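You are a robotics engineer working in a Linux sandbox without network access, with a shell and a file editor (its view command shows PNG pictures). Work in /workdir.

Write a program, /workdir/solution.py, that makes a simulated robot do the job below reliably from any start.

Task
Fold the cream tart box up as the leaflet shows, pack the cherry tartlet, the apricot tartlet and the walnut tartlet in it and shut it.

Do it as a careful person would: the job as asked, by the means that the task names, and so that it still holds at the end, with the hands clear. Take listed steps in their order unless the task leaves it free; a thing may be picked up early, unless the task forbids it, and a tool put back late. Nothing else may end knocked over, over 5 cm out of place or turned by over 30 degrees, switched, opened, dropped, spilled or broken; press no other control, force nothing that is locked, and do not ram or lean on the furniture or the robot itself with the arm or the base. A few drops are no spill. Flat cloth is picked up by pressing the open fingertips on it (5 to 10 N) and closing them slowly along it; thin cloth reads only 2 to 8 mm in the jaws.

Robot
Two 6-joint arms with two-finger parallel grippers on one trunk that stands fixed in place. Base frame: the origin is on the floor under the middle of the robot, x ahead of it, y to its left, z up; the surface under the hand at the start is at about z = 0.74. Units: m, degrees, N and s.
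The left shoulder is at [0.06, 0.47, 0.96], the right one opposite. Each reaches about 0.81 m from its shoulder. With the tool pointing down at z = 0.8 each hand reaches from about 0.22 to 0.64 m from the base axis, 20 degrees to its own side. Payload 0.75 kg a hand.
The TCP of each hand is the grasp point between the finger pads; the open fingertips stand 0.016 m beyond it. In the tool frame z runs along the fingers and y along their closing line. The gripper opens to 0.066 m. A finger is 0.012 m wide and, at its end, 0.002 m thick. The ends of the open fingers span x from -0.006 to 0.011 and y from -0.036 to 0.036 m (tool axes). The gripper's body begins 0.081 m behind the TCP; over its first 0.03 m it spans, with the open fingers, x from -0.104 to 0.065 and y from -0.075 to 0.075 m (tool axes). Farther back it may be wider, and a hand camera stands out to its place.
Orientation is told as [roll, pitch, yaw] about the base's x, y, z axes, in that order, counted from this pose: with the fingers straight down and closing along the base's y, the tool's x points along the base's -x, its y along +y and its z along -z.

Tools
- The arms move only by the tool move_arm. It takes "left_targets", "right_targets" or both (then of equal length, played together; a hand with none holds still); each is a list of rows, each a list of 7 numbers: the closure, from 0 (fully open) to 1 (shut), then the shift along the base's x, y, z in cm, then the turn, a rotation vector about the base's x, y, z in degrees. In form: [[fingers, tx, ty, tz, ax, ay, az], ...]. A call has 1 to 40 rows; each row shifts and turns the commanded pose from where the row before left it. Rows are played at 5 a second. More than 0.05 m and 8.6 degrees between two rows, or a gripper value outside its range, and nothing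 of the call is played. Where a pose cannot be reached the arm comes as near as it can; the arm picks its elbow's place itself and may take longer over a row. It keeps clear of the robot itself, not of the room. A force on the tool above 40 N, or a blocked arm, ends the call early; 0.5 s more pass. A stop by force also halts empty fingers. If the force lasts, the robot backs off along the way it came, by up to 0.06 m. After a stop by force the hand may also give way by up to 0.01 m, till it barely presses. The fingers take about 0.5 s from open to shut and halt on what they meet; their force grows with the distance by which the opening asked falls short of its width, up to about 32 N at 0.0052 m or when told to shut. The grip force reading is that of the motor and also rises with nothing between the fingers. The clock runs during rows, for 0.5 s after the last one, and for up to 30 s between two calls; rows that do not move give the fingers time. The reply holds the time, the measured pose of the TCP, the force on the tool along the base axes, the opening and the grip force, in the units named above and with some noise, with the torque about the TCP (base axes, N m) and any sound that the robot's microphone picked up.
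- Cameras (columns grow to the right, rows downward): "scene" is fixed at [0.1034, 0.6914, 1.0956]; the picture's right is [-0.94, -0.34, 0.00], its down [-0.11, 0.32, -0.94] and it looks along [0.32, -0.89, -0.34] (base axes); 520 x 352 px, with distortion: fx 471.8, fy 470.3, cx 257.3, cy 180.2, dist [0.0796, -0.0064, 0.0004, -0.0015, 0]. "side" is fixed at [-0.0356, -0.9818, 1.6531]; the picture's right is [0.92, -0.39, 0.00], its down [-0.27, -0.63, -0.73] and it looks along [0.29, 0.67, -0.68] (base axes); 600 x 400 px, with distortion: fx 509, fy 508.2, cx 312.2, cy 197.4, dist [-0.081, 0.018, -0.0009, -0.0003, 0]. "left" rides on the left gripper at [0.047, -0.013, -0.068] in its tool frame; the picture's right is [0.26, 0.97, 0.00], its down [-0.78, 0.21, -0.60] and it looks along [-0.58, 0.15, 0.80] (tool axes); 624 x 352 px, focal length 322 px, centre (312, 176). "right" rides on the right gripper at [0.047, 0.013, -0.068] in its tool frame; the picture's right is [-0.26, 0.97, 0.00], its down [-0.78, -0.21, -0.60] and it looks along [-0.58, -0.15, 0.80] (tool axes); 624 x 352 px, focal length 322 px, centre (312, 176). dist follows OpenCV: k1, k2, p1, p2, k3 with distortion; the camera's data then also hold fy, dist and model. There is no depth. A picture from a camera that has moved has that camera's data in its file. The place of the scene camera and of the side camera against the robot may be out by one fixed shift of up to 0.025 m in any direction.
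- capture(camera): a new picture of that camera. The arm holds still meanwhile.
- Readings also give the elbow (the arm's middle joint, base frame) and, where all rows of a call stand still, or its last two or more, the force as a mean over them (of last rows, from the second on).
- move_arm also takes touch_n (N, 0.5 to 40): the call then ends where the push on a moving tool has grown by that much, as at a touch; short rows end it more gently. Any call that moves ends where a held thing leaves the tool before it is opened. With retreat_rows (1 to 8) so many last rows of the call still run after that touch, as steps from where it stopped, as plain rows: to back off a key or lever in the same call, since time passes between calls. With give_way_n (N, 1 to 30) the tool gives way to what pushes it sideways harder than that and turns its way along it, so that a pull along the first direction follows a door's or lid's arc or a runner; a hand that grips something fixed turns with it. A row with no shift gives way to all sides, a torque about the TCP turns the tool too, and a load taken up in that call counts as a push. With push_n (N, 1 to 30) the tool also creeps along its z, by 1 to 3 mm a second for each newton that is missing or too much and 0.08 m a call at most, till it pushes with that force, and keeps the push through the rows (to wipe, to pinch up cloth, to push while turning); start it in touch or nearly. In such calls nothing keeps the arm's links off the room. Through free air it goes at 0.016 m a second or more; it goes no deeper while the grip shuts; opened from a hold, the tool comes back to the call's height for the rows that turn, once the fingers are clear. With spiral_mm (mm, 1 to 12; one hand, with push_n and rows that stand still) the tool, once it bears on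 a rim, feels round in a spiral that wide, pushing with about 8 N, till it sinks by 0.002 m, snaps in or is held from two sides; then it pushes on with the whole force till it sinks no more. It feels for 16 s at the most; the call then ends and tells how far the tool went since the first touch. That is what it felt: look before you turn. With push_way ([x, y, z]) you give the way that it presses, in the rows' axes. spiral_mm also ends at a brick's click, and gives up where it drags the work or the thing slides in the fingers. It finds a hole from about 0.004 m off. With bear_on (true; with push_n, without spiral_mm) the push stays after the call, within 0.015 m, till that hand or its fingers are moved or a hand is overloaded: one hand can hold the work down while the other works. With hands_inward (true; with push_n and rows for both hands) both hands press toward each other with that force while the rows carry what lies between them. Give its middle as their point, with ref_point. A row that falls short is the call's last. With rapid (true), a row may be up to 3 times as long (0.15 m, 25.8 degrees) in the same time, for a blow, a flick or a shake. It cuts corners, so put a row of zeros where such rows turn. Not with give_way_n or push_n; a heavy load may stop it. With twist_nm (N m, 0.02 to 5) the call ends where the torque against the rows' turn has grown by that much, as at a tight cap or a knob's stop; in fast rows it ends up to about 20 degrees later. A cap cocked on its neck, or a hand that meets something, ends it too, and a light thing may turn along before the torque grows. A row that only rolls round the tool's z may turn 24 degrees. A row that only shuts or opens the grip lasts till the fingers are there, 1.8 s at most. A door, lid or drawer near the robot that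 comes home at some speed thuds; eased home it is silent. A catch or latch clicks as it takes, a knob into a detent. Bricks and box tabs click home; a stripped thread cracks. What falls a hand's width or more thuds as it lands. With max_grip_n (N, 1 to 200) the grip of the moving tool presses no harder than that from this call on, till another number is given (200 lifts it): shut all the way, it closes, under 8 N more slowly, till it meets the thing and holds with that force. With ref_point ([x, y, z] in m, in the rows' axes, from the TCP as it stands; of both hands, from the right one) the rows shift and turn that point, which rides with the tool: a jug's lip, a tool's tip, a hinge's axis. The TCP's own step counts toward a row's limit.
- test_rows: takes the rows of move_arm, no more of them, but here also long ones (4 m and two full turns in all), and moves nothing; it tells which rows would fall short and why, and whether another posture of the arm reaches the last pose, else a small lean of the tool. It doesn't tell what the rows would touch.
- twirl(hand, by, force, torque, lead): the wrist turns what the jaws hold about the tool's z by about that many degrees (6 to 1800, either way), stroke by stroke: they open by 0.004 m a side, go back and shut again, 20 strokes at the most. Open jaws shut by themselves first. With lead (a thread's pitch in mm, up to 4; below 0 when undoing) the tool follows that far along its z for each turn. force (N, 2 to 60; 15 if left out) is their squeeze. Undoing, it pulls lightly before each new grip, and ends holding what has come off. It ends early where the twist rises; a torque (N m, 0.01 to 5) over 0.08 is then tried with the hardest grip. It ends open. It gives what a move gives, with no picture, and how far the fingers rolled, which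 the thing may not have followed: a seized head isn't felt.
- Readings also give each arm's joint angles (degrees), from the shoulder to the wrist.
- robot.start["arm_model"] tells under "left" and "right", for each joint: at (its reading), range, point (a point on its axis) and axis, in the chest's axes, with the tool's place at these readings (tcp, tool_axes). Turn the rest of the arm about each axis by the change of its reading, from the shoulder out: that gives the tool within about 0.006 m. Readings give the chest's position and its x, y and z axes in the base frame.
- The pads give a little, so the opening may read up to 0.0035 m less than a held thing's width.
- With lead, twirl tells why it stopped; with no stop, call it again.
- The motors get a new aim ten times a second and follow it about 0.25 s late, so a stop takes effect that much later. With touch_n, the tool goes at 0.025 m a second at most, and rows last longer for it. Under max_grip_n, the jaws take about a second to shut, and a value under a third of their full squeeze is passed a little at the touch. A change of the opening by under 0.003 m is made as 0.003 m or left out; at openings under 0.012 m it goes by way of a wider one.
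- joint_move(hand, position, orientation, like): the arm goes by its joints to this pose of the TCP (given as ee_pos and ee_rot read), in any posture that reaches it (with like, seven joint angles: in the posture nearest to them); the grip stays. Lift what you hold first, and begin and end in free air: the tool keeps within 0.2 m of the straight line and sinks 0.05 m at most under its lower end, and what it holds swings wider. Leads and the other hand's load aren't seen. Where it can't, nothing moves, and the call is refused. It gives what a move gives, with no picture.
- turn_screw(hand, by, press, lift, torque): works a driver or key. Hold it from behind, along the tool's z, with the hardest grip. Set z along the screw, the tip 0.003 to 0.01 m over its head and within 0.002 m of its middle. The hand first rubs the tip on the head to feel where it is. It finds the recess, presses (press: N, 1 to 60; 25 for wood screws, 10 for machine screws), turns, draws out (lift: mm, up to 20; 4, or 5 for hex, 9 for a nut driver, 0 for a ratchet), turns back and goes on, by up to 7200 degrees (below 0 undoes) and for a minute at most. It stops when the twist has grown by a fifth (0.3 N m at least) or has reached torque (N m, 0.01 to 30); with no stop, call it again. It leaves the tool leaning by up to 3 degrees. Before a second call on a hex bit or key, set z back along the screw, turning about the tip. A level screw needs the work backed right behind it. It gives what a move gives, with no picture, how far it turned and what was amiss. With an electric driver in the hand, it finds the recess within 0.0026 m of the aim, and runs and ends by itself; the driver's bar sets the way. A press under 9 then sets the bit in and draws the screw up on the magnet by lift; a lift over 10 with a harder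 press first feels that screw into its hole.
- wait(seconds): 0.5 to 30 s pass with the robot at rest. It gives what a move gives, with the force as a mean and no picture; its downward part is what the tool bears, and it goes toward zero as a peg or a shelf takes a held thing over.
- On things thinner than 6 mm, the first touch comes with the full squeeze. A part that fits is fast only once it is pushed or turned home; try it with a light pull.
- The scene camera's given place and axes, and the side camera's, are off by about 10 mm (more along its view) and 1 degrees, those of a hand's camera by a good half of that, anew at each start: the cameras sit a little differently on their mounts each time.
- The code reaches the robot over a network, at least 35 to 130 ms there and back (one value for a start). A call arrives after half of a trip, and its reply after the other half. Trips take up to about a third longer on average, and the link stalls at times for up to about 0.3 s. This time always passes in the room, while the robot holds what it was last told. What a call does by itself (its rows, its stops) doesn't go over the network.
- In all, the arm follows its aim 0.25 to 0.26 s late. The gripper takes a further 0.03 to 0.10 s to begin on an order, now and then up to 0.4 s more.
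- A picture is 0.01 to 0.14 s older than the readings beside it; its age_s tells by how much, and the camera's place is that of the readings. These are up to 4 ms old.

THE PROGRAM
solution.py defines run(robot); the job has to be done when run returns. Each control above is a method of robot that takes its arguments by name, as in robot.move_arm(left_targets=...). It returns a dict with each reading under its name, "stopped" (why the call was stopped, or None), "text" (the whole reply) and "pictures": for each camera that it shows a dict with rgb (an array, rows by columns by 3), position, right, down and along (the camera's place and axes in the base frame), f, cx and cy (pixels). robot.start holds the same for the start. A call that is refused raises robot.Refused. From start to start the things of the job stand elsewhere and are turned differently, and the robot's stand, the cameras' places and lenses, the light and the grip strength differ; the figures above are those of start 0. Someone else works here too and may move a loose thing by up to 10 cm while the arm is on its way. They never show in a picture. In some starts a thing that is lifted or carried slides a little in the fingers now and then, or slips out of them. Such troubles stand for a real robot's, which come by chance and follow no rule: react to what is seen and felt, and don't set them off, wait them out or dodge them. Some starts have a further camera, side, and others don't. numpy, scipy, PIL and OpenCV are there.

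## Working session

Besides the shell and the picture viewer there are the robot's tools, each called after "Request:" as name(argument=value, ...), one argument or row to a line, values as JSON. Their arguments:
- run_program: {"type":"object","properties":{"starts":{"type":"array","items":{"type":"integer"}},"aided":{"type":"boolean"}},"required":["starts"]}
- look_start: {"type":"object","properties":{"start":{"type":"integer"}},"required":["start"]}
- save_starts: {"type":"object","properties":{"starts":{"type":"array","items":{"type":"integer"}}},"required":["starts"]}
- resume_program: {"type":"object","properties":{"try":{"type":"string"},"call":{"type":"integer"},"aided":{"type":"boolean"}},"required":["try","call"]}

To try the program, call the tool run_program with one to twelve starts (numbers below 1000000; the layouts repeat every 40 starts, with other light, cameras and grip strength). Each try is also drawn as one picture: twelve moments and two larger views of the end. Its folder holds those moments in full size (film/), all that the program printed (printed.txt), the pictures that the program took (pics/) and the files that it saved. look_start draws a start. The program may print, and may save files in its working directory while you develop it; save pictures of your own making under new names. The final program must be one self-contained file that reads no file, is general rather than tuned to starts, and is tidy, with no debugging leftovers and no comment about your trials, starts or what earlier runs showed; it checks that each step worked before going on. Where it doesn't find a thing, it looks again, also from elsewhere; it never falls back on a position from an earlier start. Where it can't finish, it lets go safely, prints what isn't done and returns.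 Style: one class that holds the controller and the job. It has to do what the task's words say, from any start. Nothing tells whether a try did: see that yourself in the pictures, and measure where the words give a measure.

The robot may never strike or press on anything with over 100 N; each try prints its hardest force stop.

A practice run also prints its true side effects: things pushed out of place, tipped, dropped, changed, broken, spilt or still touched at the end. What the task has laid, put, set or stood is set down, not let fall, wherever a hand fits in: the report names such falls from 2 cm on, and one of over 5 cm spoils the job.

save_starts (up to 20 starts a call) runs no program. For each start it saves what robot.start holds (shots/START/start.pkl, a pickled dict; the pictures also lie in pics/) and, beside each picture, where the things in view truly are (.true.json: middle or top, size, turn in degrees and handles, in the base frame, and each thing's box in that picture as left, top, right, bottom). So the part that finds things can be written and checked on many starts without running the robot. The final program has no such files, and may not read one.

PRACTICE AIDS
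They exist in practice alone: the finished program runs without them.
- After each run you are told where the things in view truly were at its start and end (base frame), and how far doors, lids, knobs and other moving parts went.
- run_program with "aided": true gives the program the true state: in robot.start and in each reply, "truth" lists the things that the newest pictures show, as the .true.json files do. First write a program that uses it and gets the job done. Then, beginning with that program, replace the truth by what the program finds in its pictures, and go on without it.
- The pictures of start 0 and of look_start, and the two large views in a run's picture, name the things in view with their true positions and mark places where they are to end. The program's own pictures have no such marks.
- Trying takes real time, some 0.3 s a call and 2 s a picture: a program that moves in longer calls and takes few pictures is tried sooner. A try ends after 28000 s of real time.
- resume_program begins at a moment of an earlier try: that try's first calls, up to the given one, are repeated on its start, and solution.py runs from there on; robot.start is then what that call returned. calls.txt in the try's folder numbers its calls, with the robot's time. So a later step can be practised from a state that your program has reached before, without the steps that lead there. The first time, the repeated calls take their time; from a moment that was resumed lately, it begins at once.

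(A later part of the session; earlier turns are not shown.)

Request:
run_program(
  starts=[200,201,202,203,204,205,206,207,208,209],
)

```text
start 200: the program ran to its end; ended at 817 s after 320 calls; force stops 0; side effects: none; picture: runs/091_start200/film.png
truly, at the start (base frame, m): cream tart box middle [0.328, -0.128, 0.741], turned 154.0 degrees; cherry tartlet middle [0.473, 0.152, 0.754], turned 62.0 degrees; cream tart box inside top [0.327, -0.129, 0.743], turned 154.0 degrees; apricot tartlet middle [0.402, 0.195, 0.754], turned 102.0 degrees; walnut tartlet middle [0.332, 0.237, 0.754], turned 142.0 degrees; cream tart box front wall middle [0.379, -0.022, 0.741], turned to -0.0 degrees (shut 90.0, open 0.0); cream tart box wall top middle [0.391, 0.003, 0.741], turned to -0.0 degrees (shut 90.0, open 0.0); black baking tray middle [0.402, 0.195, 0.746], turned 62.0 degrees; cream tart box inner wall middle [0.403, 0.028, 0.741], turned to -0.0 degrees (shut 90.0, open 0.0); cream tart box right side middle [0.217, -0.074, 0.741], turned to 0.0 degrees (shut 90.0, open 0.0); cream tart box right front ear middle [0.269, 0.032, 0.741], turned to -0.0 degrees (shut 90.0, open 0.0); cream tart box left side middle [0.438, -0.181, 0.741], turned to 0.0 degrees (shut 90.0, open 0.0); cream tart box left front ear middle [0.489, -0.075, 0.741], turned to -0.0 degrees (shut 90.0, open 0.0); cream tart box back wall middle [0.277, -0.233, 0.741], turned to -0.0 degrees (shut 90.0, open 0.0); cream tart box left back ear middle [0.387, -0.286, 0.741], turned to 0.0 degrees (shut 90.0, open 0.0); cream tart box lid middle [0.228, -0.333, 0.741], turned to -0.0 degrees (shut 90.0, open 0.0)
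truly, at the end (base frame, m): cream tart box middle [0.34, -0.059, 0.741], turned -179.0 degrees; cherry tartlet middle [0.336, -0.021, 0.752], turned 39.0 degrees; cream tart box inside top [0.34, -0.06, 0.743], turned -179.0 degrees; apricot tartlet middle [0.377, -0.073, 0.752], turned 132.0 degrees; cream tart box back wall middle [0.342, -0.151, 0.767], turned to 88.4 degrees (shut 90.0, open 0.0); black baking tray middle [0.402, 0.195, 0.746], turned 62.0 degrees; cream tart box left back ear middle [0.412, -0.145, 0.767], turned to 90.8 degrees (shut 90.0, open 0.0); cream tart box lid middle [0.34, -0.065, 0.788], turned to 93.8 degrees (shut 90.0, open 0.0); cream tart box right lid wing middle [0.247, -0.065, 0.769], turned to 87.9 degrees (shut 90.0, open 0.0); cream tart box right side middle [0.243, -0.061, 0.767], turned to 89.6 degrees (shut 90.0, open 0.0); cream tart box wall top middle [0.338, 0.03, 0.792], turned to 82.8 degrees (shut 90.0, open 0.0); cream tart box front wall middle [0.338, 0.033, 0.767], turned to 89.5 degrees (shut 90.0, open 0.0); cream tart box right front ear middle [0.27, 0.028, 0.767], turned to 89.6 degrees (shut 90.0, open 0.0); cream tart box left lid wing middle [0.434, -0.061, 0.769], turned to 87.9 degrees (shut 90.0, open 0.0); cream tart box inner wall middle [0.339, 0.026, 0.768], turned to 96.3 degrees (shut 90.0, open 0.0); cream tart box left side middle [0.438, -0.057, 0.767], turned to 89.6 degrees (shut 90.0, open 0.0)
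truly, parts that move: cream tart box front wall turns from 90 (shut) to 0 (open) degrees: -0 at the start, -3.4 to 90 on the way, 89.5 at the end; cream tart box wall top turns from 90 (shut) to 0 (open) degrees: -0 at the start, -0.1 to 99.1 on the way, 82.8 at the end; cream tart box inner wall turns from 90 (shut) to 0 (open) degrees: -0 at the start, -0 to 109.1 on the way, 96.3 at the end; cream tart box right side turns from 90 (shut) to 0 (open) degrees: 0 at the start, 0 to 134.8 on the way, 89.6 at the end; cream tart box right front ear turns from 90 (shut) to 0 (open) degrees: -0 at the start, -3.2 to 146.7 on the way, 89.6 at the end; cream tart box left side turns from 90 (shut) to 0 (open) degrees: 0 at the start, 0 to 135.5 on the way, 89.6 at the end; cream tart box left front ear turns from 90 (shut) to 0 (open) degrees: -0 at the start, -1.5 to 146.9 on the way, 89.6 at the end; cream tart box back wall turns from 90 (shut) to 0 (open) degrees: -0 at the start, -1.2 to 90.5 on the way, 88.4 at the end
The box is folded, packed and shut.

start 201: the program ran to its end; ended at 826 s after 332 calls; force stops 0; side effects: none; picture: runs/091_start201/film.png
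truly, at the start (base frame, m): cream tart box middle [0.404, -0.075, 0.741], turned 177.0 degrees; cherry tartlet middle [0.431, 0.214, 0.754], turned -16.0 degrees; cream tart box inside top [0.404, -0.076, 0.743], turned 177.0 degrees; apricot tartlet middle [0.457, 0.292, 0.754], turned 24.0 degrees; walnut tartlet middle [0.483, 0.37, 0.754], turned 64.0 degrees; black baking tray middle [0.457, 0.292, 0.746], turned -16.0 degrees; cream tart box right side middle [0.281, -0.068, 0.741], turned to 0.0 degrees (shut 90.0, open 0.0); cream tart box right front ear middle [0.288, 0.049, 0.741], turned to -0.0 degrees (shut 90.0, open 0.0); cream tart box right back ear middle [0.276, -0.184, 0.741], turned to 0.0 degrees (shut 90.0, open 0.0); cream tart box inner wall middle [0.413, 0.098, 0.741], turned to 0.0 degrees (shut 90.0, open 0.0); cream tart box front wall middle [0.41, 0.042, 0.741], turned to -0.0 degrees (shut 90.0, open 0.0); cream tart box wall top middle [0.411, 0.07, 0.741], turned to -0.0 degrees (shut 90.0, open 0.0); cream tart box back wall middle [0.398, -0.191, 0.741], turned to -0.0 degrees (shut 90.0, open 0.0); cream tart box left side middle [0.526, -0.081, 0.741], turned to 0.0 degrees (shut 90.0, open 0.0); cream tart box right lid wing middle [0.279, -0.3, 0.741], turned to 0.0 degrees (shut 90.0, open 0.0); cream tart box left front ear middle [0.532, 0.036, 0.741], turned to -0.0 degrees (shut 90.0, open 0.0)
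truly, at the end (base frame, m): cream tart box middle [0.342, -0.058, 0.741], turned -179.0 degrees; cream tart box inside top [0.342, -0.06, 0.743], turned -179.0 degrees; apricot tartlet middle [0.377, -0.071, 0.752], turned 55.0 degrees; walnut tartlet middle [0.335, -0.021, 0.752], turned 93.0 degrees; cream tart box back wall middle [0.343, -0.151, 0.767], turned to 88.2 degrees (shut 90.0, open 0.0); cream tart box right back ear middle [0.273, -0.147, 0.767], turned to 90.4 degrees (shut 90.0, open 0.0); cream tart box left back ear middle [0.413, -0.146, 0.767], turned to 90.4 degrees (shut 90.0, open 0.0); black baking tray middle [0.457, 0.292, 0.746], turned -16.0 degrees; cream tart box lid middle [0.342, -0.065, 0.788], turned to 94.0 degrees (shut 90.0, open 0.0); cream tart box right lid wing middle [0.248, -0.064, 0.769], turned to 87.9 degrees (shut 90.0, open 0.0); cream tart box wall top middle [0.341, 0.03, 0.792], turned to 84.0 degrees (shut 90.0, open 0.0); cream tart box right side middle [0.244, -0.06, 0.767], turned to 89.6 degrees (shut 90.0, open 0.0); cream tart box front wall middle [0.341, 0.033, 0.767], turned to 89.5 degrees (shut 90.0, open 0.0); cream tart box left lid wing middle [0.436, -0.061, 0.769], turned to 87.9 degrees (shut 90.0, open 0.0); cream tart box right front ear middle [0.272, 0.029, 0.767], turned to 89.6 degrees (shut 90.0, open 0.0); cream tart box inner wall middle [0.341, 0.026, 0.768], turned to 95.1 degrees (shut 90.0, open 0.0)
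truly, parts that move: cream tart box right side turns from 90 (shut) to 0 (open) degrees: 0 at the start, 0 to 135.1 on the way, 89.6 at the end; cream tart box right front ear turns from 90 (shut) to 0 (open) degrees: -0 at the start, -1.2 to 146.4 on the way, 89.6 at the end; cream tart box right back ear turns from 90 (shut) to 0 (open) degrees: 0 at the start, -1.2 to 146.6 on the way, 90.4 at the end; cream tart box inner wall turns from 90 (shut) to 0 (open) degrees: 0 at the start, 0 to 109.1 on the way, 95.1 at the end; cream tart box front wall turns from 90 (shut) to 0 (open) degrees: -0 at the start, -1.5 to 90.5 on the way, 89.5 at the end; cream tart box wall top turns from 90 (shut) to 0 (open) degrees: -0 at the start, -0.1 to 99.3 on the way, 84 at the end; cream tart box back wall turns from 90 (shut) to 0 (open) degrees: -0 at the start, -1.7 to 90.5 on the way, 88.2 at the end; cream tart box left side turns from 90 (shut) to 0 (open) degrees: 0 at the start, 0 to 135.7 on the way, 89.6 at the end
The box is folded, packed and shut.

start 202: the program ran to its end; ended at 844 s after 337 calls; force stops 0; side effects: none; picture: runs/091_start202/film.png
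truly, at the start (base frame, m): cream tart box middle [0.457, -0.129, 0.741], turned 152.0 degrees; cherry tartlet middle [0.397, 0.121, 0.754], turned 10.0 degrees; cream tart box inside top [0.456, -0.13, 0.743], turned 152.0 degrees; apricot tartlet middle [0.386, 0.202, 0.754], turned 50.0 degrees; walnut tartlet middle [0.376, 0.284, 0.754], turned 90.0 degrees; cream tart box right back ear middle [0.294, -0.174, 0.741], turned to 0.0 degrees (shut 90.0, open 0.0); cream tart box right side middle [0.349, -0.071, 0.741], turned to 0.0 degrees (shut 90.0, open 0.0); black baking tray middle [0.386, 0.202, 0.746], turned 10.0 degrees; cream tart box back wall middle [0.402, -0.232, 0.741], turned to -0.0 degrees (shut 90.0, open 0.0); cream tart box right lid wing middle [0.249, -0.28, 0.741], turned to 0.0 degrees (shut 90.0, open 0.0); cream tart box right front ear middle [0.404, 0.032, 0.741], turned to -0.0 degrees (shut 90.0, open 0.0); cream tart box lid middle [0.349, -0.33, 0.741], turned to 0.0 degrees (shut 90.0, open 0.0); cream tart box front wall middle [0.512, -0.026, 0.741], turned to -0.0 degrees (shut 90.0, open 0.0); cream tart box wall top middle [0.526, -0.001, 0.741], turned to -0.0 degrees (shut 90.0, open 0.0); cream tart box left back ear middle [0.51, -0.289, 0.741], turned to 0.0 degrees (shut 90.0, open 0.0); cream tart box left side middle [0.565, -0.187, 0.741], turned to 0.0 degrees (shut 90.0, open 0.0)
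truly, at the end (base frame, m): cream tart box middle [0.343, -0.056, 0.741], turned -179.0 degrees; cherry tartlet middle [0.339, -0.014, 0.752], turned -4.0 degrees; cream tart box inside top [0.343, -0.058, 0.743], turned -179.0 degrees; apricot tartlet middle [0.38, -0.074, 0.752], turned 82.0 degrees; walnut tartlet middle [0.303, -0.079, 0.752], turned 115.0 degrees; cream tart box right back ear middle [0.276, -0.145, 0.767], turned to 91.0 degrees (shut 90.0, open 0.0); cream tart box back wall middle [0.345, -0.148, 0.767], turned to 88.6 degrees (shut 90.0, open 0.0); black baking tray middle [0.386, 0.203, 0.746], turned 10.0 degrees; cream tart box left back ear middle [0.415, -0.142, 0.767], turned to 91.0 degrees (shut 90.0, open 0.0); cream tart box lid middle [0.343, -0.062, 0.788], turned to 93.6 degrees (shut 90.0, open 0.0); cream tart box right lid wing middle [0.25, -0.062, 0.769], turned to 87.9 degrees (shut 90.0, open 0.0); cream tart box right side middle [0.246, -0.058, 0.767], turned to 89.6 degrees (shut 90.0, open 0.0); cream tart box wall top middle [0.341, 0.032, 0.792], turned to 83.4 degrees (shut 90.0, open 0.0); cream tart box front wall middle [0.341, 0.036, 0.767], turned to 89.5 degrees (shut 90.0, open 0.0); cream tart box left lid wing middle [0.437, -0.057, 0.769], turned to 87.9 degrees (shut 90.0, open 0.0); cream tart box right front ear middle [0.273, 0.031, 0.767], turned to 89.6 degrees (shut 90.0, open 0.0)
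truly, parts that move: cream tart box right back ear turns from 90 (shut) to 0 (open) degrees: 0 at the start, -1.8 to 146.9 on the way, 91 at the end; cream tart box right side turns from 90 (shut) to 0 (open) degrees: 0 at the start, 0 to 135.6 on the way, 89.6 at the end; cream tart box back wall turns from 90 (shut) to 0 (open) degrees: -0 at the start, -1.7 to 90.5 on the way, 88.6 at the end; cream tart box right lid wing turns from 90 (shut) to 0 (open) degrees: 0 at the start, 0 to 144.7 on the way, 87.9 at the end; cream tart box right front ear turns from 90 (shut) to 0 (open) degrees: -0 at the start, -1.8 to 146.4 on the way, 89.6 at the end; cream tart box lid turns from 90 (shut) to 0 (open) degrees: 0 at the start, -6.1 to 93.6 on the way, 93.6 at the end; cream tart box front wall turns from 90 (shut) to 0 (open) degrees: -0 at the start, -1.9 to 91 on the way, 89.5 at the end; cream tart box wall top turns from 90 (shut) to 0 (open) degrees: -0 at the start, -0.2 to 97.1 on the way, 83.4 at the end
The box is folded, packed and shut.

start 203: the program ran to its end; ended at 868 s after 344 calls; force stops 0; side effects: none; picture: runs/091_start203/film.png
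truly, at the start (base frame, m): cream tart box middle [0.431, -0.095, 0.741], turned -165.0 degrees; cherry tartlet middle [0.485, 0.196, 0.754], turned -78.0 degrees; cream tart box inside top [0.432, -0.097, 0.743], turned -165.0 degrees; apricot tartlet middle [0.566, 0.209, 0.754], turned -38.0 degrees; walnut tartlet middle [0.647, 0.221, 0.754], turned 2.0 degrees; cream tart box right side middle [0.313, -0.128, 0.741], turned to 0.0 degrees (shut 90.0, open 0.0); cream tart box right front ear middle [0.282, -0.014, 0.741], turned to -0.0 degrees (shut 90.0, open 0.0); cream tart box front wall middle [0.401, 0.017, 0.741], turned to -0.0 degrees (shut 90.0, open 0.0); black baking tray middle [0.566, 0.209, 0.746], turned -78.0 degrees; cream tart box wall top middle [0.393, 0.045, 0.741], turned to -0.0 degrees (shut 90.0, open 0.0); cream tart box right back ear middle [0.344, -0.24, 0.741], turned to 0.0 degrees (shut 90.0, open 0.0); cream tart box inner wall middle [0.386, 0.072, 0.741], turned to 0.0 degrees (shut 90.0, open 0.0); cream tart box back wall middle [0.462, -0.208, 0.741], turned to -0.0 degrees (shut 90.0, open 0.0); cream tart box left side middle [0.55, -0.063, 0.741], turned to 0.0 degrees (shut 90.0, open 0.0); cream tart box left front ear middle [0.519, 0.05, 0.741], turned to -0.0 degrees (shut 90.0, open 0.0); cream tart box left back ear middle [0.58, -0.175, 0.741], turned to 0.0 degrees (shut 90.0, open 0.0)
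truly, at the end (base frame, m): cream tart box middle [0.34, -0.058, 0.741], turned -178.0 degrees; cherry tartlet middle [0.376, -0.069, 0.752], turned -104.0 degrees; cream tart box inside top [0.34, -0.06, 0.743], turned -178.0 degrees; apricot tartlet middle [0.296, -0.077, 0.752], turned -77.0 degrees; walnut tartlet middle [0.333, -0.022, 0.752], turned -31.0 degrees; cream tart box right back ear middle [0.273, -0.148, 0.767], turned to 90.6 degrees (shut 90.0, open 0.0); cream tart box back wall middle [0.343, -0.15, 0.767], turned to 88.3 degrees (shut 90.0, open 0.0); cream tart box left back ear middle [0.412, -0.144, 0.767], turned to 90.6 degrees (shut 90.0, open 0.0); cream tart box lid middle [0.34, -0.065, 0.788], turned to 93.9 degrees (shut 90.0, open 0.0); cream tart box right lid wing middle [0.246, -0.065, 0.769], turned to 87.9 degrees (shut 90.0, open 0.0); cream tart box right side middle [0.242, -0.061, 0.767], turned to 89.6 degrees (shut 90.0, open 0.0); cream tart box wall top middle [0.337, 0.03, 0.792], turned to 84.0 degrees (shut 90.0, open 0.0); cream tart box left lid wing middle [0.433, -0.059, 0.769], turned to 87.9 degrees (shut 90.0, open 0.0); cream tart box front wall middle [0.336, 0.034, 0.767], turned to 89.5 degrees (shut 90.0, open 0.0); cream tart box right front ear middle [0.268, 0.028, 0.767], turned to 89.6 degrees (shut 90.0, open 0.0); cream tart box inner wall middle [0.337, 0.027, 0.768], turned to 95.1 degrees (shut 90.0, open 0.0)
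truly, parts that move: cream tart box right side turns from 90 (shut) to 0 (open) degrees: 0 at the start, 0 to 135.6 on the way, 89.6 at the end; cream tart box right front ear turns from 90 (shut) to 0 (open) degrees: -0 at the start, -1.7 to 147.3 on the way, 89.6 at the end; cream tart box front wall turns from 90 (shut) to 0 (open) degrees: -0 at the start, -1.5 to 90.2 on the way, 89.5 at the end; cream tart box wall top turns from 90 (shut) to 0 (open) degrees: -0 at the start, -0.2 to 101.4 on the way, 84 at the end; cream tart box right back ear turns from 90 (shut) to 0 (open) degrees: 0 at the start, -1.7 to 146.2 on the way, 90.6 at the end; cream tart box inner wall turns from 90 (shut) to 0 (open) degrees: 0 at the start, 0 to 108.9 on the way, 95.1 at the end; cream tart box back wall turns from 90 (shut) to 0 (open) degrees: -0 at the start, -1.7 to 90.5 on the way, 88.3 at the end; cream tart box left side turns from 90 (shut) to 0 (open) degrees: 0 at the start, 0 to 135.5 on the way, 89.6 at the end
The box is folded, packed and shut.

start 204: the program ran to its end; ended at 730 s after 288 calls; force stops 1, the hardest at 40 N; side effects: none; picture: runs/091_start204/film.png
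truly, at the start (base frame, m): cream tart box middle [0.335, -0.226, 0.741], turned -178.0 degrees; cherry tartlet middle [0.405, 0.057, 0.754], turned -30.0 degrees; cream tart box inside top [0.335, -0.228, 0.743], turned -178.0 degrees; apricot tartlet middle [0.449, 0.126, 0.754], turned 10.0 degrees; walnut tartlet middle [0.492, 0.196, 0.754], turned 50.0 degrees; black baking tray middle [0.449, 0.126, 0.746], turned -30.0 degrees; cream tart box inner wall middle [0.329, -0.053, 0.741], turned to 0.0 degrees (shut 90.0, open 0.0); cream tart box left side middle [0.457, -0.222, 0.741], turned to 0.0 degrees (shut 90.0, open 0.0); cream tart box wall top middle [0.33, -0.081, 0.741], turned to -0.0 degrees (shut 90.0, open 0.0); cream tart box back wall middle [0.339, -0.343, 0.741], turned to -0.0 degrees (shut 90.0, open 0.0); cream tart box front wall middle [0.331, -0.109, 0.741], turned to -0.0 degrees (shut 90.0, open 0.0); cream tart box right side middle [0.212, -0.23, 0.741], turned to 0.0 degrees (shut 90.0, open 0.0); cream tart box left back ear middle [0.461, -0.338, 0.741], turned to 0.0 degrees (shut 90.0, open 0.0); cream tart box left front ear middle [0.453, -0.104, 0.741], turned to -0.0 degrees (shut 90.0, open 0.0); cream tart box right back ear middle [0.216, -0.346, 0.741], turned to 0.0 degrees (shut 90.0, open 0.0); cream tart box right front ear middle [0.208, -0.113, 0.741], turned to -0.0 degrees (shut 90.0, open 0.0)
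truly, at the end (base frame, m): cream tart box middle [0.315, -0.129, 0.742], turned -179.0 degrees; cherry tartlet middle [0.405, 0.058, 0.754], turned -29.0 degrees; cream tart box inside top [0.315, -0.13, 0.743], turned -179.0 degrees; apricot tartlet middle [0.449, 0.127, 0.754], turned 11.0 degrees; walnut tartlet middle [0.493, 0.197, 0.754], turned 51.0 degrees; cream tart box right back ear middle [0.243, -0.22, 0.771], turned to 86.6 degrees (shut 90.0, open 0.0); cream tart box left back ear middle [0.391, -0.217, 0.771], turned to 87.0 degrees (shut 90.0, open 0.0); cream tart box back wall middle [0.317, -0.245, 0.741], turned to -0.0 degrees (shut 90.0, open 0.0); cream tart box lid middle [0.319, -0.357, 0.741], turned to 0.0 degrees (shut 90.0, open 0.0); cream tart box right lid wing middle [0.207, -0.362, 0.742], turned to 0.3 degrees (shut 90.0, open 0.0); cream tart box left lid wing middle [0.432, -0.358, 0.742], turned to 1.0 degrees (shut 90.0, open 0.0); cream tart box right side middle [0.214, -0.13, 0.766], turned to 80.2 degrees (shut 90.0, open 0.0); cream tart box lid flap middle [0.321, -0.464, 0.742], turned to 0.6 degrees (shut 90.0, open 0.0); cream tart box left side middle [0.417, -0.127, 0.766], turned to 80.5 degrees (shut 90.0, open 0.0); black baking tray middle [0.449, 0.127, 0.746], turned -29.0 degrees; cream tart box right front ear middle [0.241, -0.04, 0.771], turned to 86.2 degrees (shut 90.0, open 0.0)
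truly, parts that move: cream tart box inner wall turns from 90 (shut) to 0 (open) degrees: 0 at the start, 0 to 55.1 on the way, 23.4 at the end; cream tart box left side turns from 90 (shut) to 0 (open) degrees: 0 at the start, 0 to 135.9 on the way, 80.5 at the end; cream tart box wall top turns from 90 (shut) to 0 (open) degrees: -0 at the start, -0.1 to 97.9 on the way, 47.8 at the end; cream tart box back wall turns from 90 (shut) to 0 (open) degrees: -0 at the start, -1 to 1.1 on the way, -0 at the end; cream tart box front wall turns from 90 (shut) to 0 (open) degrees: -0 at the start, -2.9 to 90.3 on the way, 36.7 at the end; cream tart box right side turns from 90 (shut) to 0 (open) degrees: 0 at the start, 0 to 135.4 on the way, 80.2 at the end; cream tart box left back ear turns from 90 (shut) to 0 (open) degrees: 0 at the start, -2.5 to 147.3 on the way, 87 at the end; cream tart box left front ear turns from 90 (shut) to 0 (open) degrees: -0 at the start, -2.1 to 147.2 on the way, 86.5 at the end
While trying to raise the far side: an arm fell short.
Stopped: could not roll the inner wall over. Not done: roll the inner wall over; lock the tabs; raise the lid; fold the far wing in; fold the near wing in; fold the flap in; pack tartlet 1; pack tartlet 2; pack tartlet 3; shut the lid.

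start 205: the program ran to its end; ended at 828 s after 338 calls; force stops 0; side effects: none; picture: runs/091_start205/film.png
truly, at the start (base frame, m): cream tart box middle [0.371, -0.01, 0.741], turned -178.0 degrees; cherry tartlet middle [0.294, 0.403, 0.754], turned -149.0 degrees; cream tart box inside top [0.371, -0.012, 0.743], turned -178.0 degrees; apricot tartlet middle [0.333, 0.331, 0.754], turned -109.0 degrees; walnut tartlet middle [0.372, 0.259, 0.754], turned -69.0 degrees; cream tart box right side middle [0.248, -0.015, 0.741], turned to 0.0 degrees (shut 90.0, open 0.0); cream tart box right front ear middle [0.244, 0.102, 0.741], turned to -0.0 degrees (shut 90.0, open 0.0); cream tart box front wall middle [0.366, 0.106, 0.741], turned to -0.0 degrees (shut 90.0, open 0.0); cream tart box right back ear middle [0.253, -0.132, 0.741], turned to 0.0 degrees (shut 90.0, open 0.0); cream tart box wall top middle [0.365, 0.135, 0.741], turned to -0.0 degrees (shut 90.0, open 0.0); cream tart box back wall middle [0.376, -0.127, 0.741], turned to -0.0 degrees (shut 90.0, open 0.0); cream tart box inner wall middle [0.364, 0.162, 0.741], turned to 0.0 degrees (shut 90.0, open 0.0); black baking tray middle [0.333, 0.331, 0.746], turned -149.0 degrees; cream tart box left side middle [0.493, -0.006, 0.741], turned to 0.0 degrees (shut 90.0, open 0.0); cream tart box left front ear middle [0.489, 0.112, 0.741], turned to -0.0 degrees (shut 90.0, open 0.0); cream tart box left back ear middle [0.498, -0.122, 0.741], turned to 0.0 degrees (shut 90.0, open 0.0)
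truly, at the end (base frame, m): cream tart box middle [0.336, -0.062, 0.741], turned -179.0 degrees; cherry tartlet middle [0.332, -0.023, 0.752], turned -108.0 degrees; cream tart box inside top [0.336, -0.064, 0.743], turned -179.0 degrees; apricot tartlet middle [0.294, -0.08, 0.752], turned -85.0 degrees; walnut tartlet middle [0.372, -0.076, 0.752], turned -38.0 degrees; black baking tray middle [0.333, 0.331, 0.746], turned -149.0 degrees; cream tart box back wall middle [0.337, -0.154, 0.767], turned to 88.7 degrees (shut 90.0, open 0.0); cream tart box right back ear middle [0.267, -0.15, 0.767], turned to 91.1 degrees (shut 90.0, open 0.0); cream tart box left back ear middle [0.407, -0.149, 0.767], turned to 91.1 degrees (shut 90.0, open 0.0); cream tart box lid middle [0.336, -0.068, 0.788], turned to 93.5 degrees (shut 90.0, open 0.0); cream tart box right lid wing middle [0.242, -0.067, 0.769], turned to 87.9 degrees (shut 90.0, open 0.0); cream tart box right side middle [0.238, -0.063, 0.767], turned to 89.6 degrees (shut 90.0, open 0.0); cream tart box wall top middle [0.335, 0.027, 0.792], turned to 83.1 degrees (shut 90.0, open 0.0); cream tart box left lid wing middle [0.43, -0.064, 0.769], turned to 87.9 degrees (shut 90.0, open 0.0); cream tart box front wall middle [0.335, 0.03, 0.767], turned to 89.5 degrees (shut 90.0, open 0.0); cream tart box left side middle [0.434, -0.061, 0.767], turned to 89.6 degrees (shut 90.0, open 0.0)
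truly, parts that move: cream tart box right side turns from 90 (shut) to 0 (open) degrees: 0 at the start, 0 to 135 on the way, 89.6 at the end; cream tart box right front ear turns from 90 (shut) to 0 (open) degrees: -0 at the start, -1.1 to 146.7 on the way, 89.6 at the end; cream tart box front wall turns from 90 (shut) to 0 (open) degrees: -0 at the start, -1.1 to 90.8 on the way, 89.5 at the end; cream tart box right back ear turns from 90 (shut) to 0 (open) degrees: 0 at the start, -1 to 146.8 on the way, 91.1 at the end; cream tart box wall top turns from 90 (shut) to 0 (open) degrees: -0 at the start, -0.2 to 96.9 on the way, 83.1 at the end; cream tart box back wall turns from 90 (shut) to 0 (open) degrees: -0 at the start, -1.5 to 90.5 on the way, 88.7 at the end; cream tart box inner wall turns from 90 (shut) to 0 (open) degrees: 0 at the start, 0 to 109.2 on the way, 96 at the end; cream tart box left side turns from 90 (shut) to 0 (open) degrees: 0 at the start, 0 to 135.9 on the way, 89.6 at the end
The box is folded, packed and shut.

start 206: the program ran to its end; ended at 843 s after 345 calls; force stops 0; side effects: none; picture: runs/091_start206/film.png
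truly, at the start (base frame, m): cream tart box middle [0.347, -0.028, 0.741], turned 178.0 degrees; cherry tartlet middle [0.421, 0.378, 0.754], turned 125.0 degrees; cream tart box inside top [0.347, -0.03, 0.743], turned 178.0 degrees; apricot tartlet middle [0.351, 0.335, 0.754], turned 165.0 degrees; walnut tartlet middle [0.282, 0.291, 0.754], turned -155.0 degrees; cream tart box right side middle [0.224, -0.023, 0.741], turned to 0.0 degrees (shut 90.0, open 0.0); cream tart box right front ear middle [0.229, 0.094, 0.741], turned to -0.0 degrees (shut 90.0, open 0.0); cream tart box front wall middle [0.352, 0.089, 0.741], turned to -0.0 degrees (shut 90.0, open 0.0); cream tart box wall top middle [0.353, 0.117, 0.741], turned to -0.0 degrees (shut 90.0, open 0.0); cream tart box inner wall middle [0.354, 0.145, 0.741], turned to 0.0 degrees (shut 90.0, open 0.0); cream tart box right back ear middle [0.22, -0.139, 0.741], turned to 0.0 degrees (shut 90.0, open 0.0); cream tart box back wall middle [0.342, -0.145, 0.741], turned to -0.0 degrees (shut 90.0, open 0.0); cream tart box left side middle [0.469, -0.033, 0.741], turned to 0.0 degrees (shut 90.0, open 0.0); cream tart box left front ear middle [0.474, 0.084, 0.741], turned to -0.0 degrees (shut 90.0, open 0.0); black baking tray middle [0.351, 0.335, 0.746], turned 125.0 degrees; cream tart box left back ear middle [0.464, -0.149, 0.741], turned to 0.0 degrees (shut 90.0, open 0.0)
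truly, at the end (base frame, m): cream tart box middle [0.339, -0.062, 0.741], turned -179.0 degrees; cherry tartlet middle [0.336, -0.021, 0.752], turned 153.0 degrees; cream tart box inside top [0.339, -0.064, 0.743], turned -179.0 degrees; apricot tartlet middle [0.297, -0.08, 0.752], turned -169.0 degrees; walnut tartlet middle [0.377, -0.081, 0.752], turned -103.0 degrees; black baking tray middle [0.351, 0.335, 0.746], turned 125.0 degrees; cream tart box right back ear middle [0.27, -0.151, 0.767], turned to 91.8 degrees (shut 90.0, open 0.0); cream tart box back wall middle [0.34, -0.154, 0.767], turned to 89.2 degrees (shut 90.0, open 0.0); cream tart box left back ear middle [0.41, -0.148, 0.767], turned to 91.8 degrees (shut 90.0, open 0.0); cream tart box lid middle [0.339, -0.068, 0.788], turned to 93.0 degrees (shut 90.0, open 0.0); cream tart box right lid wing middle [0.245, -0.067, 0.769], turned to 87.9 degrees (shut 90.0, open 0.0); cream tart box right side middle [0.241, -0.064, 0.767], turned to 89.6 degrees (shut 90.0, open 0.0); cream tart box wall top middle [0.337, 0.026, 0.792], turned to 83.2 degrees (shut 90.0, open 0.0); cream tart box front wall middle [0.337, 0.03, 0.767], turned to 89.5 degrees (shut 90.0, open 0.0); cream tart box left lid wing middle [0.432, -0.064, 0.769], turned to 87.9 degrees (shut 90.0, open 0.0); cream tart box right front ear middle [0.269, 0.025, 0.767], turned to 89.6 degrees (shut 90.0, open 0.0)
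truly, parts that move: cream tart box right side turns from 90 (shut) to 0 (open) degrees: 0 at the start, 0 to 135.1 on the way, 89.6 at the end; cream tart box right front ear turns from 90 (shut) to 0 (open) degrees: -0 at the start, -1.2 to 146.3 on the way, 89.6 at the end; cream tart box front wall turns from 90 (shut) to 0 (open) degrees: -0 at the start, -1.1 to 90.5 on the way, 89.5 at the end; cream tart box wall top turns from 90 (shut) to 0 (open) degrees: -0 at the start, -0.2 to 96.7 on the way, 83.2 at the end; cream tart box inner wall turns from 90 (shut) to 0 (open) degrees: 0 at the start, 0 to 109.2 on the way, 96 at the end; cream tart box right back ear turns from 90 (shut) to 0 (open) degrees: 0 at the start, -1.2 to 146.5 on the way, 91.8 at the end; cream tart box back wall turns from 90 (shut) to 0 (open) degrees: -0 at the start, -1.7 to 90.5 on the way, 89.2 at the end; cream tart box left side turns from 90 (shut) to 0 (open) degrees: 0 at the start, 0 to 135.7 on the way, 89.6 at the end
The box is folded, packed and shut.

start 207: the program ran to its end; ended at 872 s after 338 calls; force stops 0; side effects: none; picture: runs/091_start207/film.png
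truly, at the start (base frame, m): cream tart box middle [0.366, -0.06, 0.741], turned -172.0 degrees; cherry tartlet middle [0.563, 0.316, 0.754], turned 108.0 degrees; cream tart box inside top [0.366, -0.062, 0.743], turned -172.0 degrees; apricot tartlet middle [0.484, 0.294, 0.754], turned 148.0 degrees; walnut tartlet middle [0.405, 0.273, 0.754], turned -172.0 degrees; cream tart box front wall middle [0.349, 0.055, 0.741], turned to -0.0 degrees (shut 90.0, open 0.0); black baking tray middle [0.484, 0.294, 0.746], turned 108.0 degrees; cream tart box wall top middle [0.345, 0.083, 0.741], turned to -0.0 degrees (shut 90.0, open 0.0); cream tart box right side middle [0.244, -0.078, 0.741], turned to 0.0 degrees (shut 90.0, open 0.0); cream tart box inner wall middle [0.341, 0.111, 0.741], turned to 0.0 degrees (shut 90.0, open 0.0); cream tart box right front ear middle [0.228, 0.039, 0.741], turned to -0.0 degrees (shut 90.0, open 0.0); cream tart box left side middle [0.487, -0.043, 0.741], turned to 0.0 degrees (shut 90.0, open 0.0); cream tart box left front ear middle [0.47, 0.073, 0.741], turned to -0.0 degrees (shut 90.0, open 0.0); cream tart box back wall middle [0.382, -0.176, 0.741], turned to -0.0 degrees (shut 90.0, open 0.0); cream tart box right back ear middle [0.261, -0.193, 0.741], turned to 0.0 degrees (shut 90.0, open 0.0); cream tart box left back ear middle [0.503, -0.158, 0.741], turned to 0.0 degrees (shut 90.0, open 0.0)
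truly, at the end (base frame, m): cream tart box middle [0.342, -0.063, 0.741], turned -179.0 degrees; cherry tartlet middle [0.34, -0.026, 0.752], turned 64.0 degrees; cream tart box inside top [0.342, -0.065, 0.743], turned -179.0 degrees; apricot tartlet middle [0.301, -0.084, 0.752], turned 171.0 degrees; walnut tartlet middle [0.378, -0.079, 0.752], turned -139.0 degrees; cream tart box back wall middle [0.343, -0.156, 0.767], turned to 88.3 degrees (shut 90.0, open 0.0); cream tart box right back ear middle [0.274, -0.152, 0.767], turned to 90.4 degrees (shut 90.0, open 0.0); cream tart box left back ear middle [0.413, -0.15, 0.767], turned to 90.4 degrees (shut 90.0, open 0.0); cream tart box lid middle [0.342, -0.07, 0.788], turned to 93.9 degrees (shut 90.0, open 0.0); black baking tray middle [0.484, 0.294, 0.746], turned 108.0 degrees; cream tart box right lid wing middle [0.249, -0.068, 0.769], turned to 87.9 degrees (shut 90.0, open 0.0); cream tart box right side middle [0.245, -0.064, 0.767], turned to 89.6 degrees (shut 90.0, open 0.0); cream tart box wall top middle [0.341, 0.025, 0.792], turned to 84.8 degrees (shut 90.0, open 0.0); cream tart box left lid wing middle [0.436, -0.066, 0.769], turned to 87.9 degrees (shut 90.0, open 0.0); cream tart box front wall middle [0.341, 0.029, 0.767], turned to 89.4 degrees (shut 90.0, open 0.0); cream tart box right front ear middle [0.273, 0.024, 0.767], turned to 89.6 degrees (shut 90.0, open 0.0)
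truly, parts that move: cream tart box front wall turns from 90 (shut) to 0 (open) degrees: -0 at the start, -2.7 to 90.5 on the way, 89.4 at the end; cream tart box wall top turns from 90 (shut) to 0 (open) degrees: -0 at the start, -0.1 to 102 on the way, 84.8 at the end; cream tart box right side turns from 90 (shut) to 0 (open) degrees: 0 at the start, 0 to 134.7 on the way, 89.6 at the end; cream tart box inner wall turns from 90 (shut) to 0 (open) degrees: 0 at the start, 0 to 109.3 on the way, 94.3 at the end; cream tart box right front ear turns from 90 (shut) to 0 (open) degrees: -0 at the start, -2.8 to 146.6 on the way, 89.6 at the end; cream tart box left side turns from 90 (shut) to 0 (open) degrees: 0 at the start, 0 to 135.8 on the way, 89.6 at the end; cream tart box left front ear turns from 90 (shut) to 0 (open) degrees: -0 at the start, -1.9 to 147.3 on the way, 89.6 at the end; cream tart box back wall turns from 90 (shut) to 0 (open) degrees: -0 at the start, -1.4 to 90.5 on the way, 88.3 at the end
The box is folded, packed and shut.

start 208: the program ran to its end; ended at 811 s after 330 calls; force stops 0; side effects: none; picture: runs/091_start208/film.png
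truly, at the start (base frame, m): cream tart box middle [0.391, -0.061, 0.741], turned 170.0 degrees; cherry tartlet middle [0.416, 0.275, 0.754], turned -110.0 degrees; cream tart box inside top [0.391, -0.063, 0.743], turned 170.0 degrees; apricot tartlet middle [0.492, 0.243, 0.754], turned -70.0 degrees; walnut tartlet middle [0.567, 0.211, 0.754], turned -30.0 degrees; cream tart box inner wall middle [0.423, 0.109, 0.741], turned to 0.0 degrees (shut 90.0, open 0.0); black baking tray middle [0.492, 0.243, 0.746], turned -110.0 degrees; cream tart box wall top middle [0.418, 0.082, 0.741], turned to -0.0 degrees (shut 90.0, open 0.0); cream tart box right side middle [0.271, -0.039, 0.741], turned to 0.0 degrees (shut 90.0, open 0.0); cream tart box right back ear middle [0.25, -0.153, 0.741], turned to 0.0 degrees (shut 90.0, open 0.0); cream tart box right front ear middle [0.292, 0.077, 0.741], turned to -0.0 degrees (shut 90.0, open 0.0); cream tart box front wall middle [0.413, 0.054, 0.741], turned to -0.0 degrees (shut 90.0, open 0.0); cream tart box back wall middle [0.37, -0.176, 0.741], turned to -0.0 degrees (shut 90.0, open 0.0); cream tart box right lid wing middle [0.239, -0.268, 0.741], turned to 0.0 degrees (shut 90.0, open 0.0); cream tart box lid middle [0.35, -0.285, 0.741], turned to 0.0 degrees (shut 90.0, open 0.0); cream tart box left front ear middle [0.533, 0.032, 0.741], turned to -0.0 degrees (shut 90.0, open 0.0)
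truly, at the end (base frame, m): cream tart box middle [0.345, -0.059, 0.741], turned -177.0 degrees; cherry tartlet middle [0.382, -0.071, 0.752], turned -78.0 degrees; cream tart box inside top [0.345, -0.061, 0.743], turned -177.0 degrees; apricot tartlet middle [0.3, -0.074, 0.752], turned -106.0 degrees; walnut tartlet middle [0.339, -0.021, 0.752], turned -63.0 degrees; cream tart box right back ear middle [0.279, -0.15, 0.767], turned to 91.2 degrees (shut 90.0, open 0.0); cream tart box back wall middle [0.349, -0.151, 0.767], turned to 88.7 degrees (shut 90.0, open 0.0); cream tart box left back ear middle [0.418, -0.144, 0.767], turned to 91.2 degrees (shut 90.0, open 0.0); cream tart box lid middle [0.345, -0.065, 0.788], turned to 93.4 degrees (shut 90.0, open 0.0); black baking tray middle [0.492, 0.243, 0.746], turned -110.0 degrees; cream tart box right lid wing middle [0.251, -0.067, 0.769], turned to 87.9 degrees (shut 90.0, open 0.0); cream tart box right side middle [0.247, -0.064, 0.767], turned to 89.6 degrees (shut 90.0, open 0.0); cream tart box wall top middle [0.341, 0.029, 0.792], turned to 82.3 degrees (shut 90.0, open 0.0); cream tart box left lid wing middle [0.439, -0.059, 0.769], turned to 87.9 degrees (shut 90.0, open 0.0); cream tart box front wall middle [0.341, 0.032, 0.767], turned to 89.5 degrees (shut 90.0, open 0.0); cream tart box inner wall middle [0.341, 0.025, 0.768], turned to 96.8 degrees (shut 90.0, open 0.0)
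truly, parts that move: cream tart box inner wall turns from 90 (shut) to 0 (open) degrees: 0 at the start, 0 to 108.9 on the way, 96.8 at the end; cream tart box wall top turns from 90 (shut) to 0 (open) degrees: -0 at the start, -0.1 to 98.1 on the way, 82.3 at the end; cream tart box right side turns from 90 (shut) to 0 (open) degrees: 0 at the start, 0 to 135.2 on the way, 89.6 at the end; cream tart box right back ear turns from 90 (shut) to 0 (open) degrees: 0 at the start, -1.2 to 146.5 on the way, 91.2 at the end; cream tart box right front ear turns from 90 (shut) to 0 (open) degrees: -0 at the start, -1.2 to 146.9 on the way, 89.6 at the end; cream tart box front wall turns from 90 (shut) to 0 (open) degrees: -0 at the start, -0.4 to 90.5 on the way, 89.5 at the end; cream tart box back wall turns from 90 (shut) to 0 (open) degrees: -0 at the start, -1.3 to 90.5 on the way, 88.7 at the end; cream tart box right lid wing turns from 90 (shut) to 0 (open) degrees: 0 at the start, 0 to 144.7 on the way, 87.9 at the end
The box is folded, packed and shut.

start 209: the program ran to its end; ended at 854 s after 344 calls; force stops 0; side effects: none; picture: runs/091_start209/film.png
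truly, at the start (base frame, m): cream tart box middle [0.328, -0.179, 0.741], turned -174.0 degrees; cherry tartlet middle [0.481, 0.263, 0.754], turned 158.0 degrees; cream tart box inside top [0.328, -0.18, 0.743], turned -174.0 degrees; apricot tartlet middle [0.447, 0.189, 0.754], turned -162.0 degrees; walnut tartlet middle [0.412, 0.114, 0.754], turned -122.0 degrees; cream tart box front wall middle [0.315, -0.063, 0.741], turned to -0.0 degrees (shut 90.0, open 0.0); cream tart box wall top middle [0.312, -0.034, 0.741], turned to -0.0 degrees (shut 90.0, open 0.0); cream tart box inner wall middle [0.309, -0.007, 0.741], turned to 0.0 degrees (shut 90.0, open 0.0); cream tart box left front ear middle [0.437, -0.049, 0.741], turned to -0.0 degrees (shut 90.0, open 0.0); cream tart box left side middle [0.45, -0.165, 0.741], turned to 0.0 degrees (shut 90.0, open 0.0); cream tart box right front ear middle [0.194, -0.075, 0.741], turned to -0.0 degrees (shut 90.0, open 0.0); black baking tray middle [0.447, 0.189, 0.746], turned 158.0 degrees; cream tart box right side middle [0.206, -0.192, 0.741], turned to 0.0 degrees (shut 90.0, open 0.0); cream tart box back wall middle [0.341, -0.295, 0.741], turned to -0.0 degrees (shut 90.0, open 0.0); cream tart box left back ear middle [0.462, -0.281, 0.741], turned to 0.0 degrees (shut 90.0, open 0.0); cream tart box right back ear middle [0.219, -0.307, 0.741], turned to 0.0 degrees (shut 90.0, open 0.0)
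truly, at the end (base frame, m): cream tart box middle [0.346, -0.052, 0.741], turned -177.0 degrees; cherry tartlet middle [0.338, -0.012, 0.752], turned -174.0 degrees; cream tart box inside top [0.346, -0.054, 0.743], turned -177.0 degrees; apricot tartlet middle [0.302, -0.07, 0.752], turned 170.0 degrees; walnut tartlet middle [0.381, -0.064, 0.752], turned -135.0 degrees; cream tart box right back ear middle [0.28, -0.143, 0.767], turned to 90.1 degrees (shut 90.0, open 0.0); cream tart box back wall middle [0.35, -0.144, 0.767], turned to 87.9 degrees (shut 90.0, open 0.0); cream tart box left back ear middle [0.419, -0.137, 0.767], turned to 90.1 degrees (shut 90.0, open 0.0); cream tart box lid middle [0.346, -0.059, 0.788], turned to 94.2 degrees (shut 90.0, open 0.0); black baking tray middle [0.447, 0.189, 0.746], turned 158.0 degrees; cream tart box right lid wing middle [0.252, -0.061, 0.769], turned to 87.9 degrees (shut 90.0, open 0.0); cream tart box wall top middle [0.341, 0.037, 0.792], turned to 83.7 degrees (shut 90.0, open 0.0); cream tart box right side middle [0.248, -0.057, 0.767], turned to 89.6 degrees (shut 90.0, open 0.0); cream tart box front wall middle [0.341, 0.04, 0.767], turned to 89.5 degrees (shut 90.0, open 0.0); cream tart box right front ear middle [0.273, 0.033, 0.767], turned to 89.6 degrees (shut 90.0, open 0.0); cream tart box inner wall middle [0.341, 0.033, 0.768], turned to 95.4 degrees (shut 90.0, open 0.0)
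truly, parts that move: cream tart box front wall turns from 90 (shut) to 0 (open) degrees: -0 at the start, -3.2 to 90.5 on the way, 89.5 at the end; cream tart box wall top turns from 90 (shut) to 0 (open) degrees: -0 at the start, -0.1 to 98.9 on the way, 83.7 at the end; cream tart box inner wall turns from 90 (shut) to 0 (open) degrees: 0 at the start, 0 to 109.2 on the way, 95.4 at the end; cream tart box left front ear turns from 90 (shut) to 0 (open) degrees: -0 at the start, -1.6 to 145.4 on the way, 89.6 at the end; cream tart box left side turns from 90 (shut) to 0 (open) degrees: 0 at the start, 0 to 135.6 on the way, 89.6 at the end; cream tart box right front ear turns from 90 (shut) to 0 (open) degrees: -0 at the start, -2.9 to 146.7 on the way, 89.6 at the end; cream tart box right side turns from 90 (shut) to 0 (open) degrees: 0 at the start, 0 to 135.5 on the way, 89.6 at the end; cream tart box back wall turns from 90 (shut) to 0 (open) degrees: -0 at the start, -0.8 to 90.5 on the way, 87.9 at the end
The box is folded, packed and shut.
```

View /workdir/runs/091_start204/film.png

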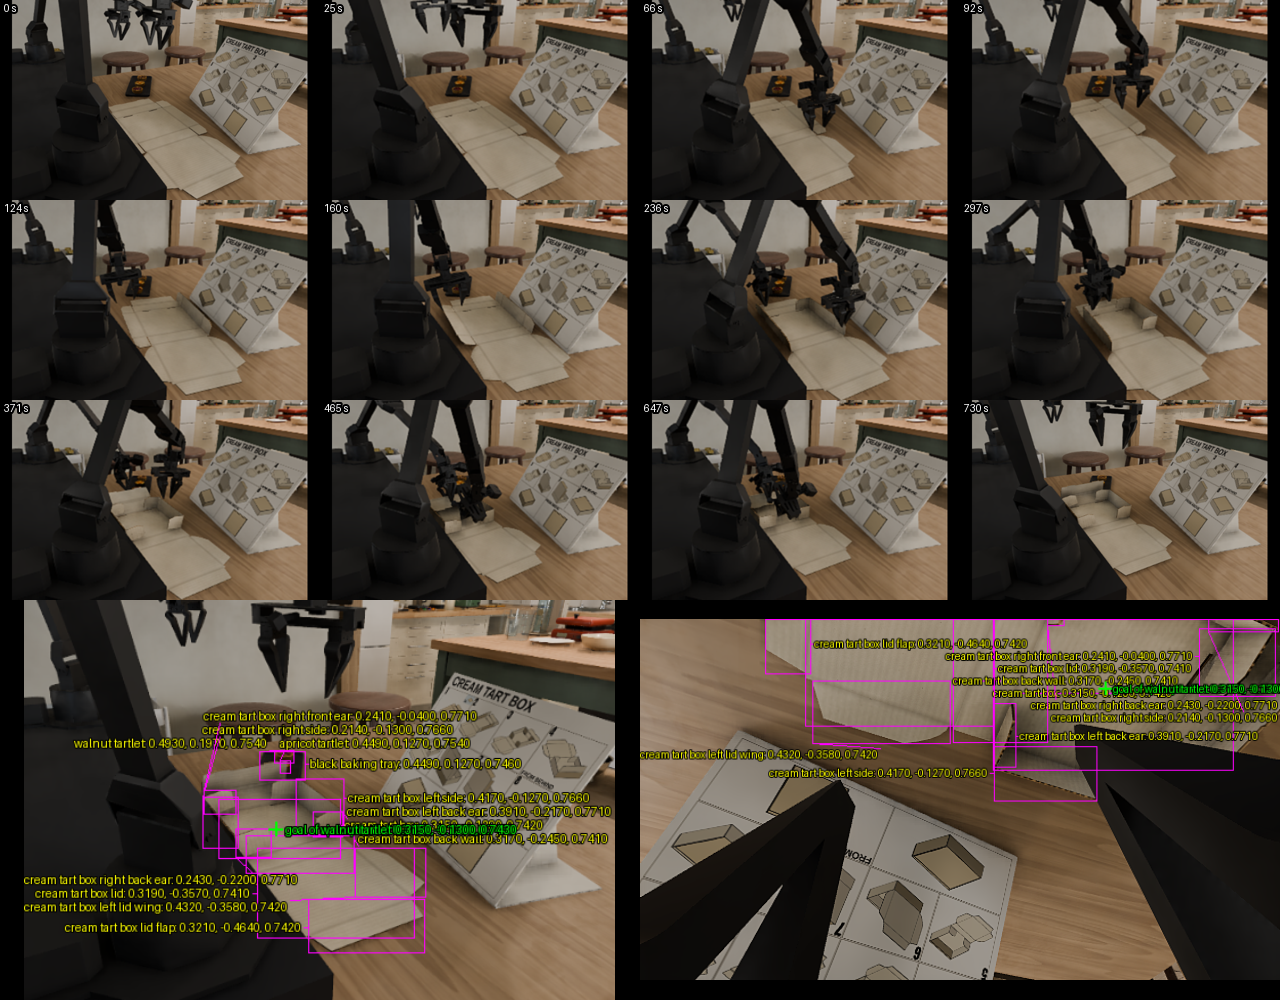

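View /workdir/runs/091_start200/film.png

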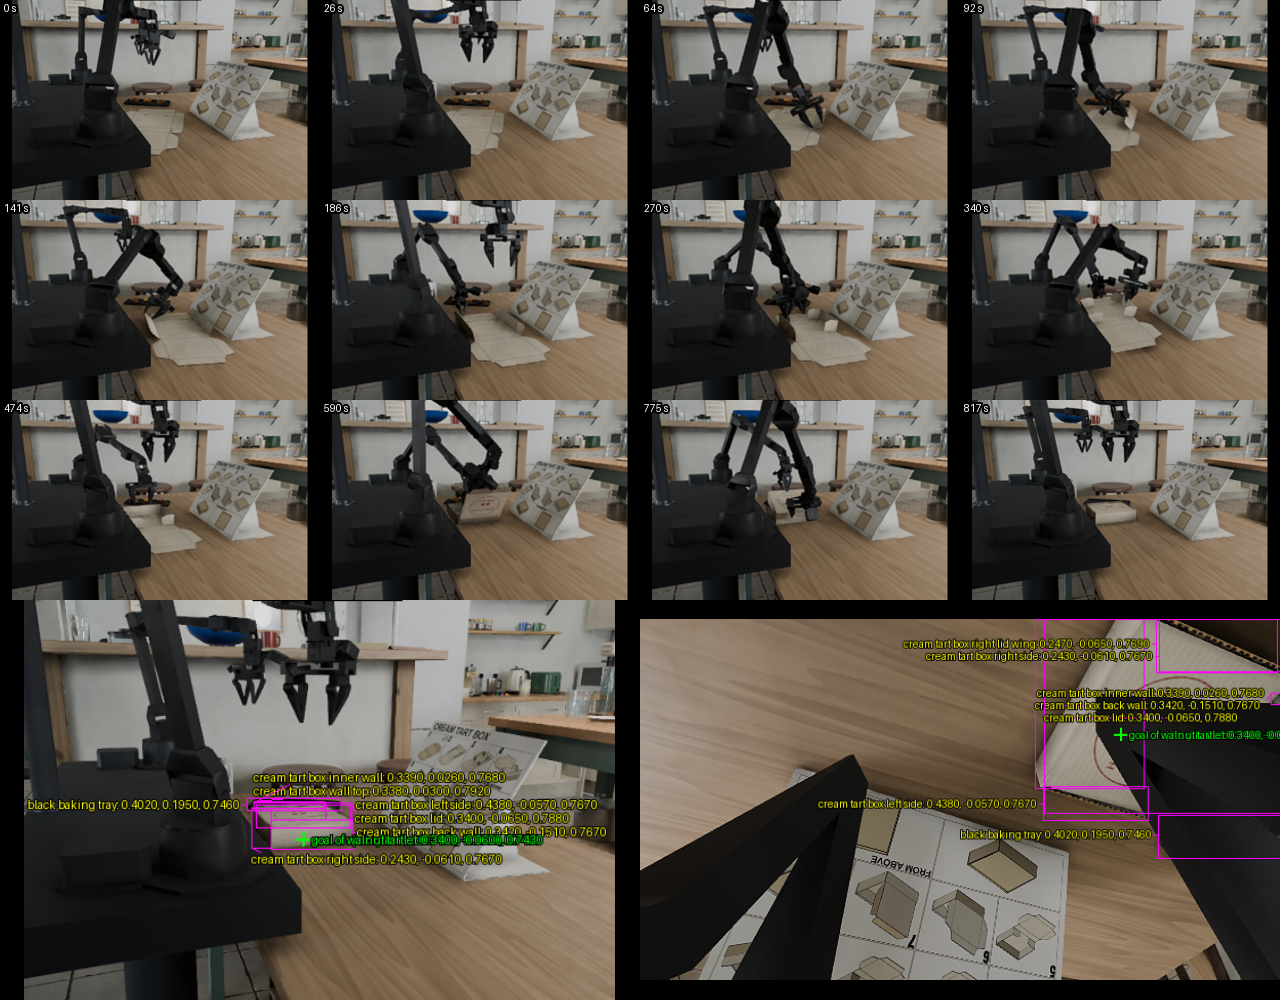

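```bash
cd /workdir && mkdir -p old/s091 && cp src/* old/s091/ && cp solution.py old/final091.py && ls runs/091_start204 && head -c 1200 runs/091_start204/calls.txt; grep -n -i "stop\|reach\|short" runs/091_start204/calls.txt | cut -c1-220 | head -30
```

```text
calls.txt
film
film.png
pics
printed.txt
solution.py
1 2.6 s move_arm
2 5.2 s move_arm
3 5.3 s capture
4 10.4 s move_arm
5 10.5 s capture
6 14.8 s move_arm
7 14.9 s capture
8 17.7 s move_arm
9 17.8 s capture
10 21.3 s move_arm
11 24.7 s move_arm
12 24.8 s capture
13 27.8 s move_arm
14 27.9 s capture
15 31.5 s move_arm
16 31.6 s capture
17 35.2 s move_arm
18 39.0 s move_arm
19 39.1 s capture
20 41.3 s move_arm
21 43.9 s move_arm
22 44.7 s move_arm
23 48.7 s move_arm
24 52.1 s move_arm
25 52.2 s capture
26 55.9 s move_arm
27 59.6 s move_arm
28 59.7 s capture
29 61.4 s move_arm
30 62.5 s move_arm
31 64.0 s move_arm
32 65.7 s move_arm
33 67.3 s move_arm
34 69.0 s move_arm
35 70.6 s move_arm
36 72.2 s move_arm
37 76.8 s wait
38 78.4 s move_arm
39 85.0 s wait
40 87.1 s move_arm
41 88.9 s move_arm
42 92.1 s move_arm
43 92.2 s capture
44 93.9 s move_arm
45 94.9 s move_arm
46 100.5 s move_arm
47 109.1 s wait
48 111.7 s move_arm
49 114.9 s move_arm
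50 116.7 s move_arm
51 119.5 s move_arm
52 119.6 s capture
53 124.0 s move_arm
54 124.1 s capture
55 125.8 s move_arm
56 126.8 s move_arm
57 127.9 s move_arm
58 129.3 s move_arm
59 131.1 s move_arm
60 132.7 s move_arm
61 134.3 s move_arm
62 136.4 s move_arm
63 138.0 s move_arm
64 142.6 s wait
65 144
```

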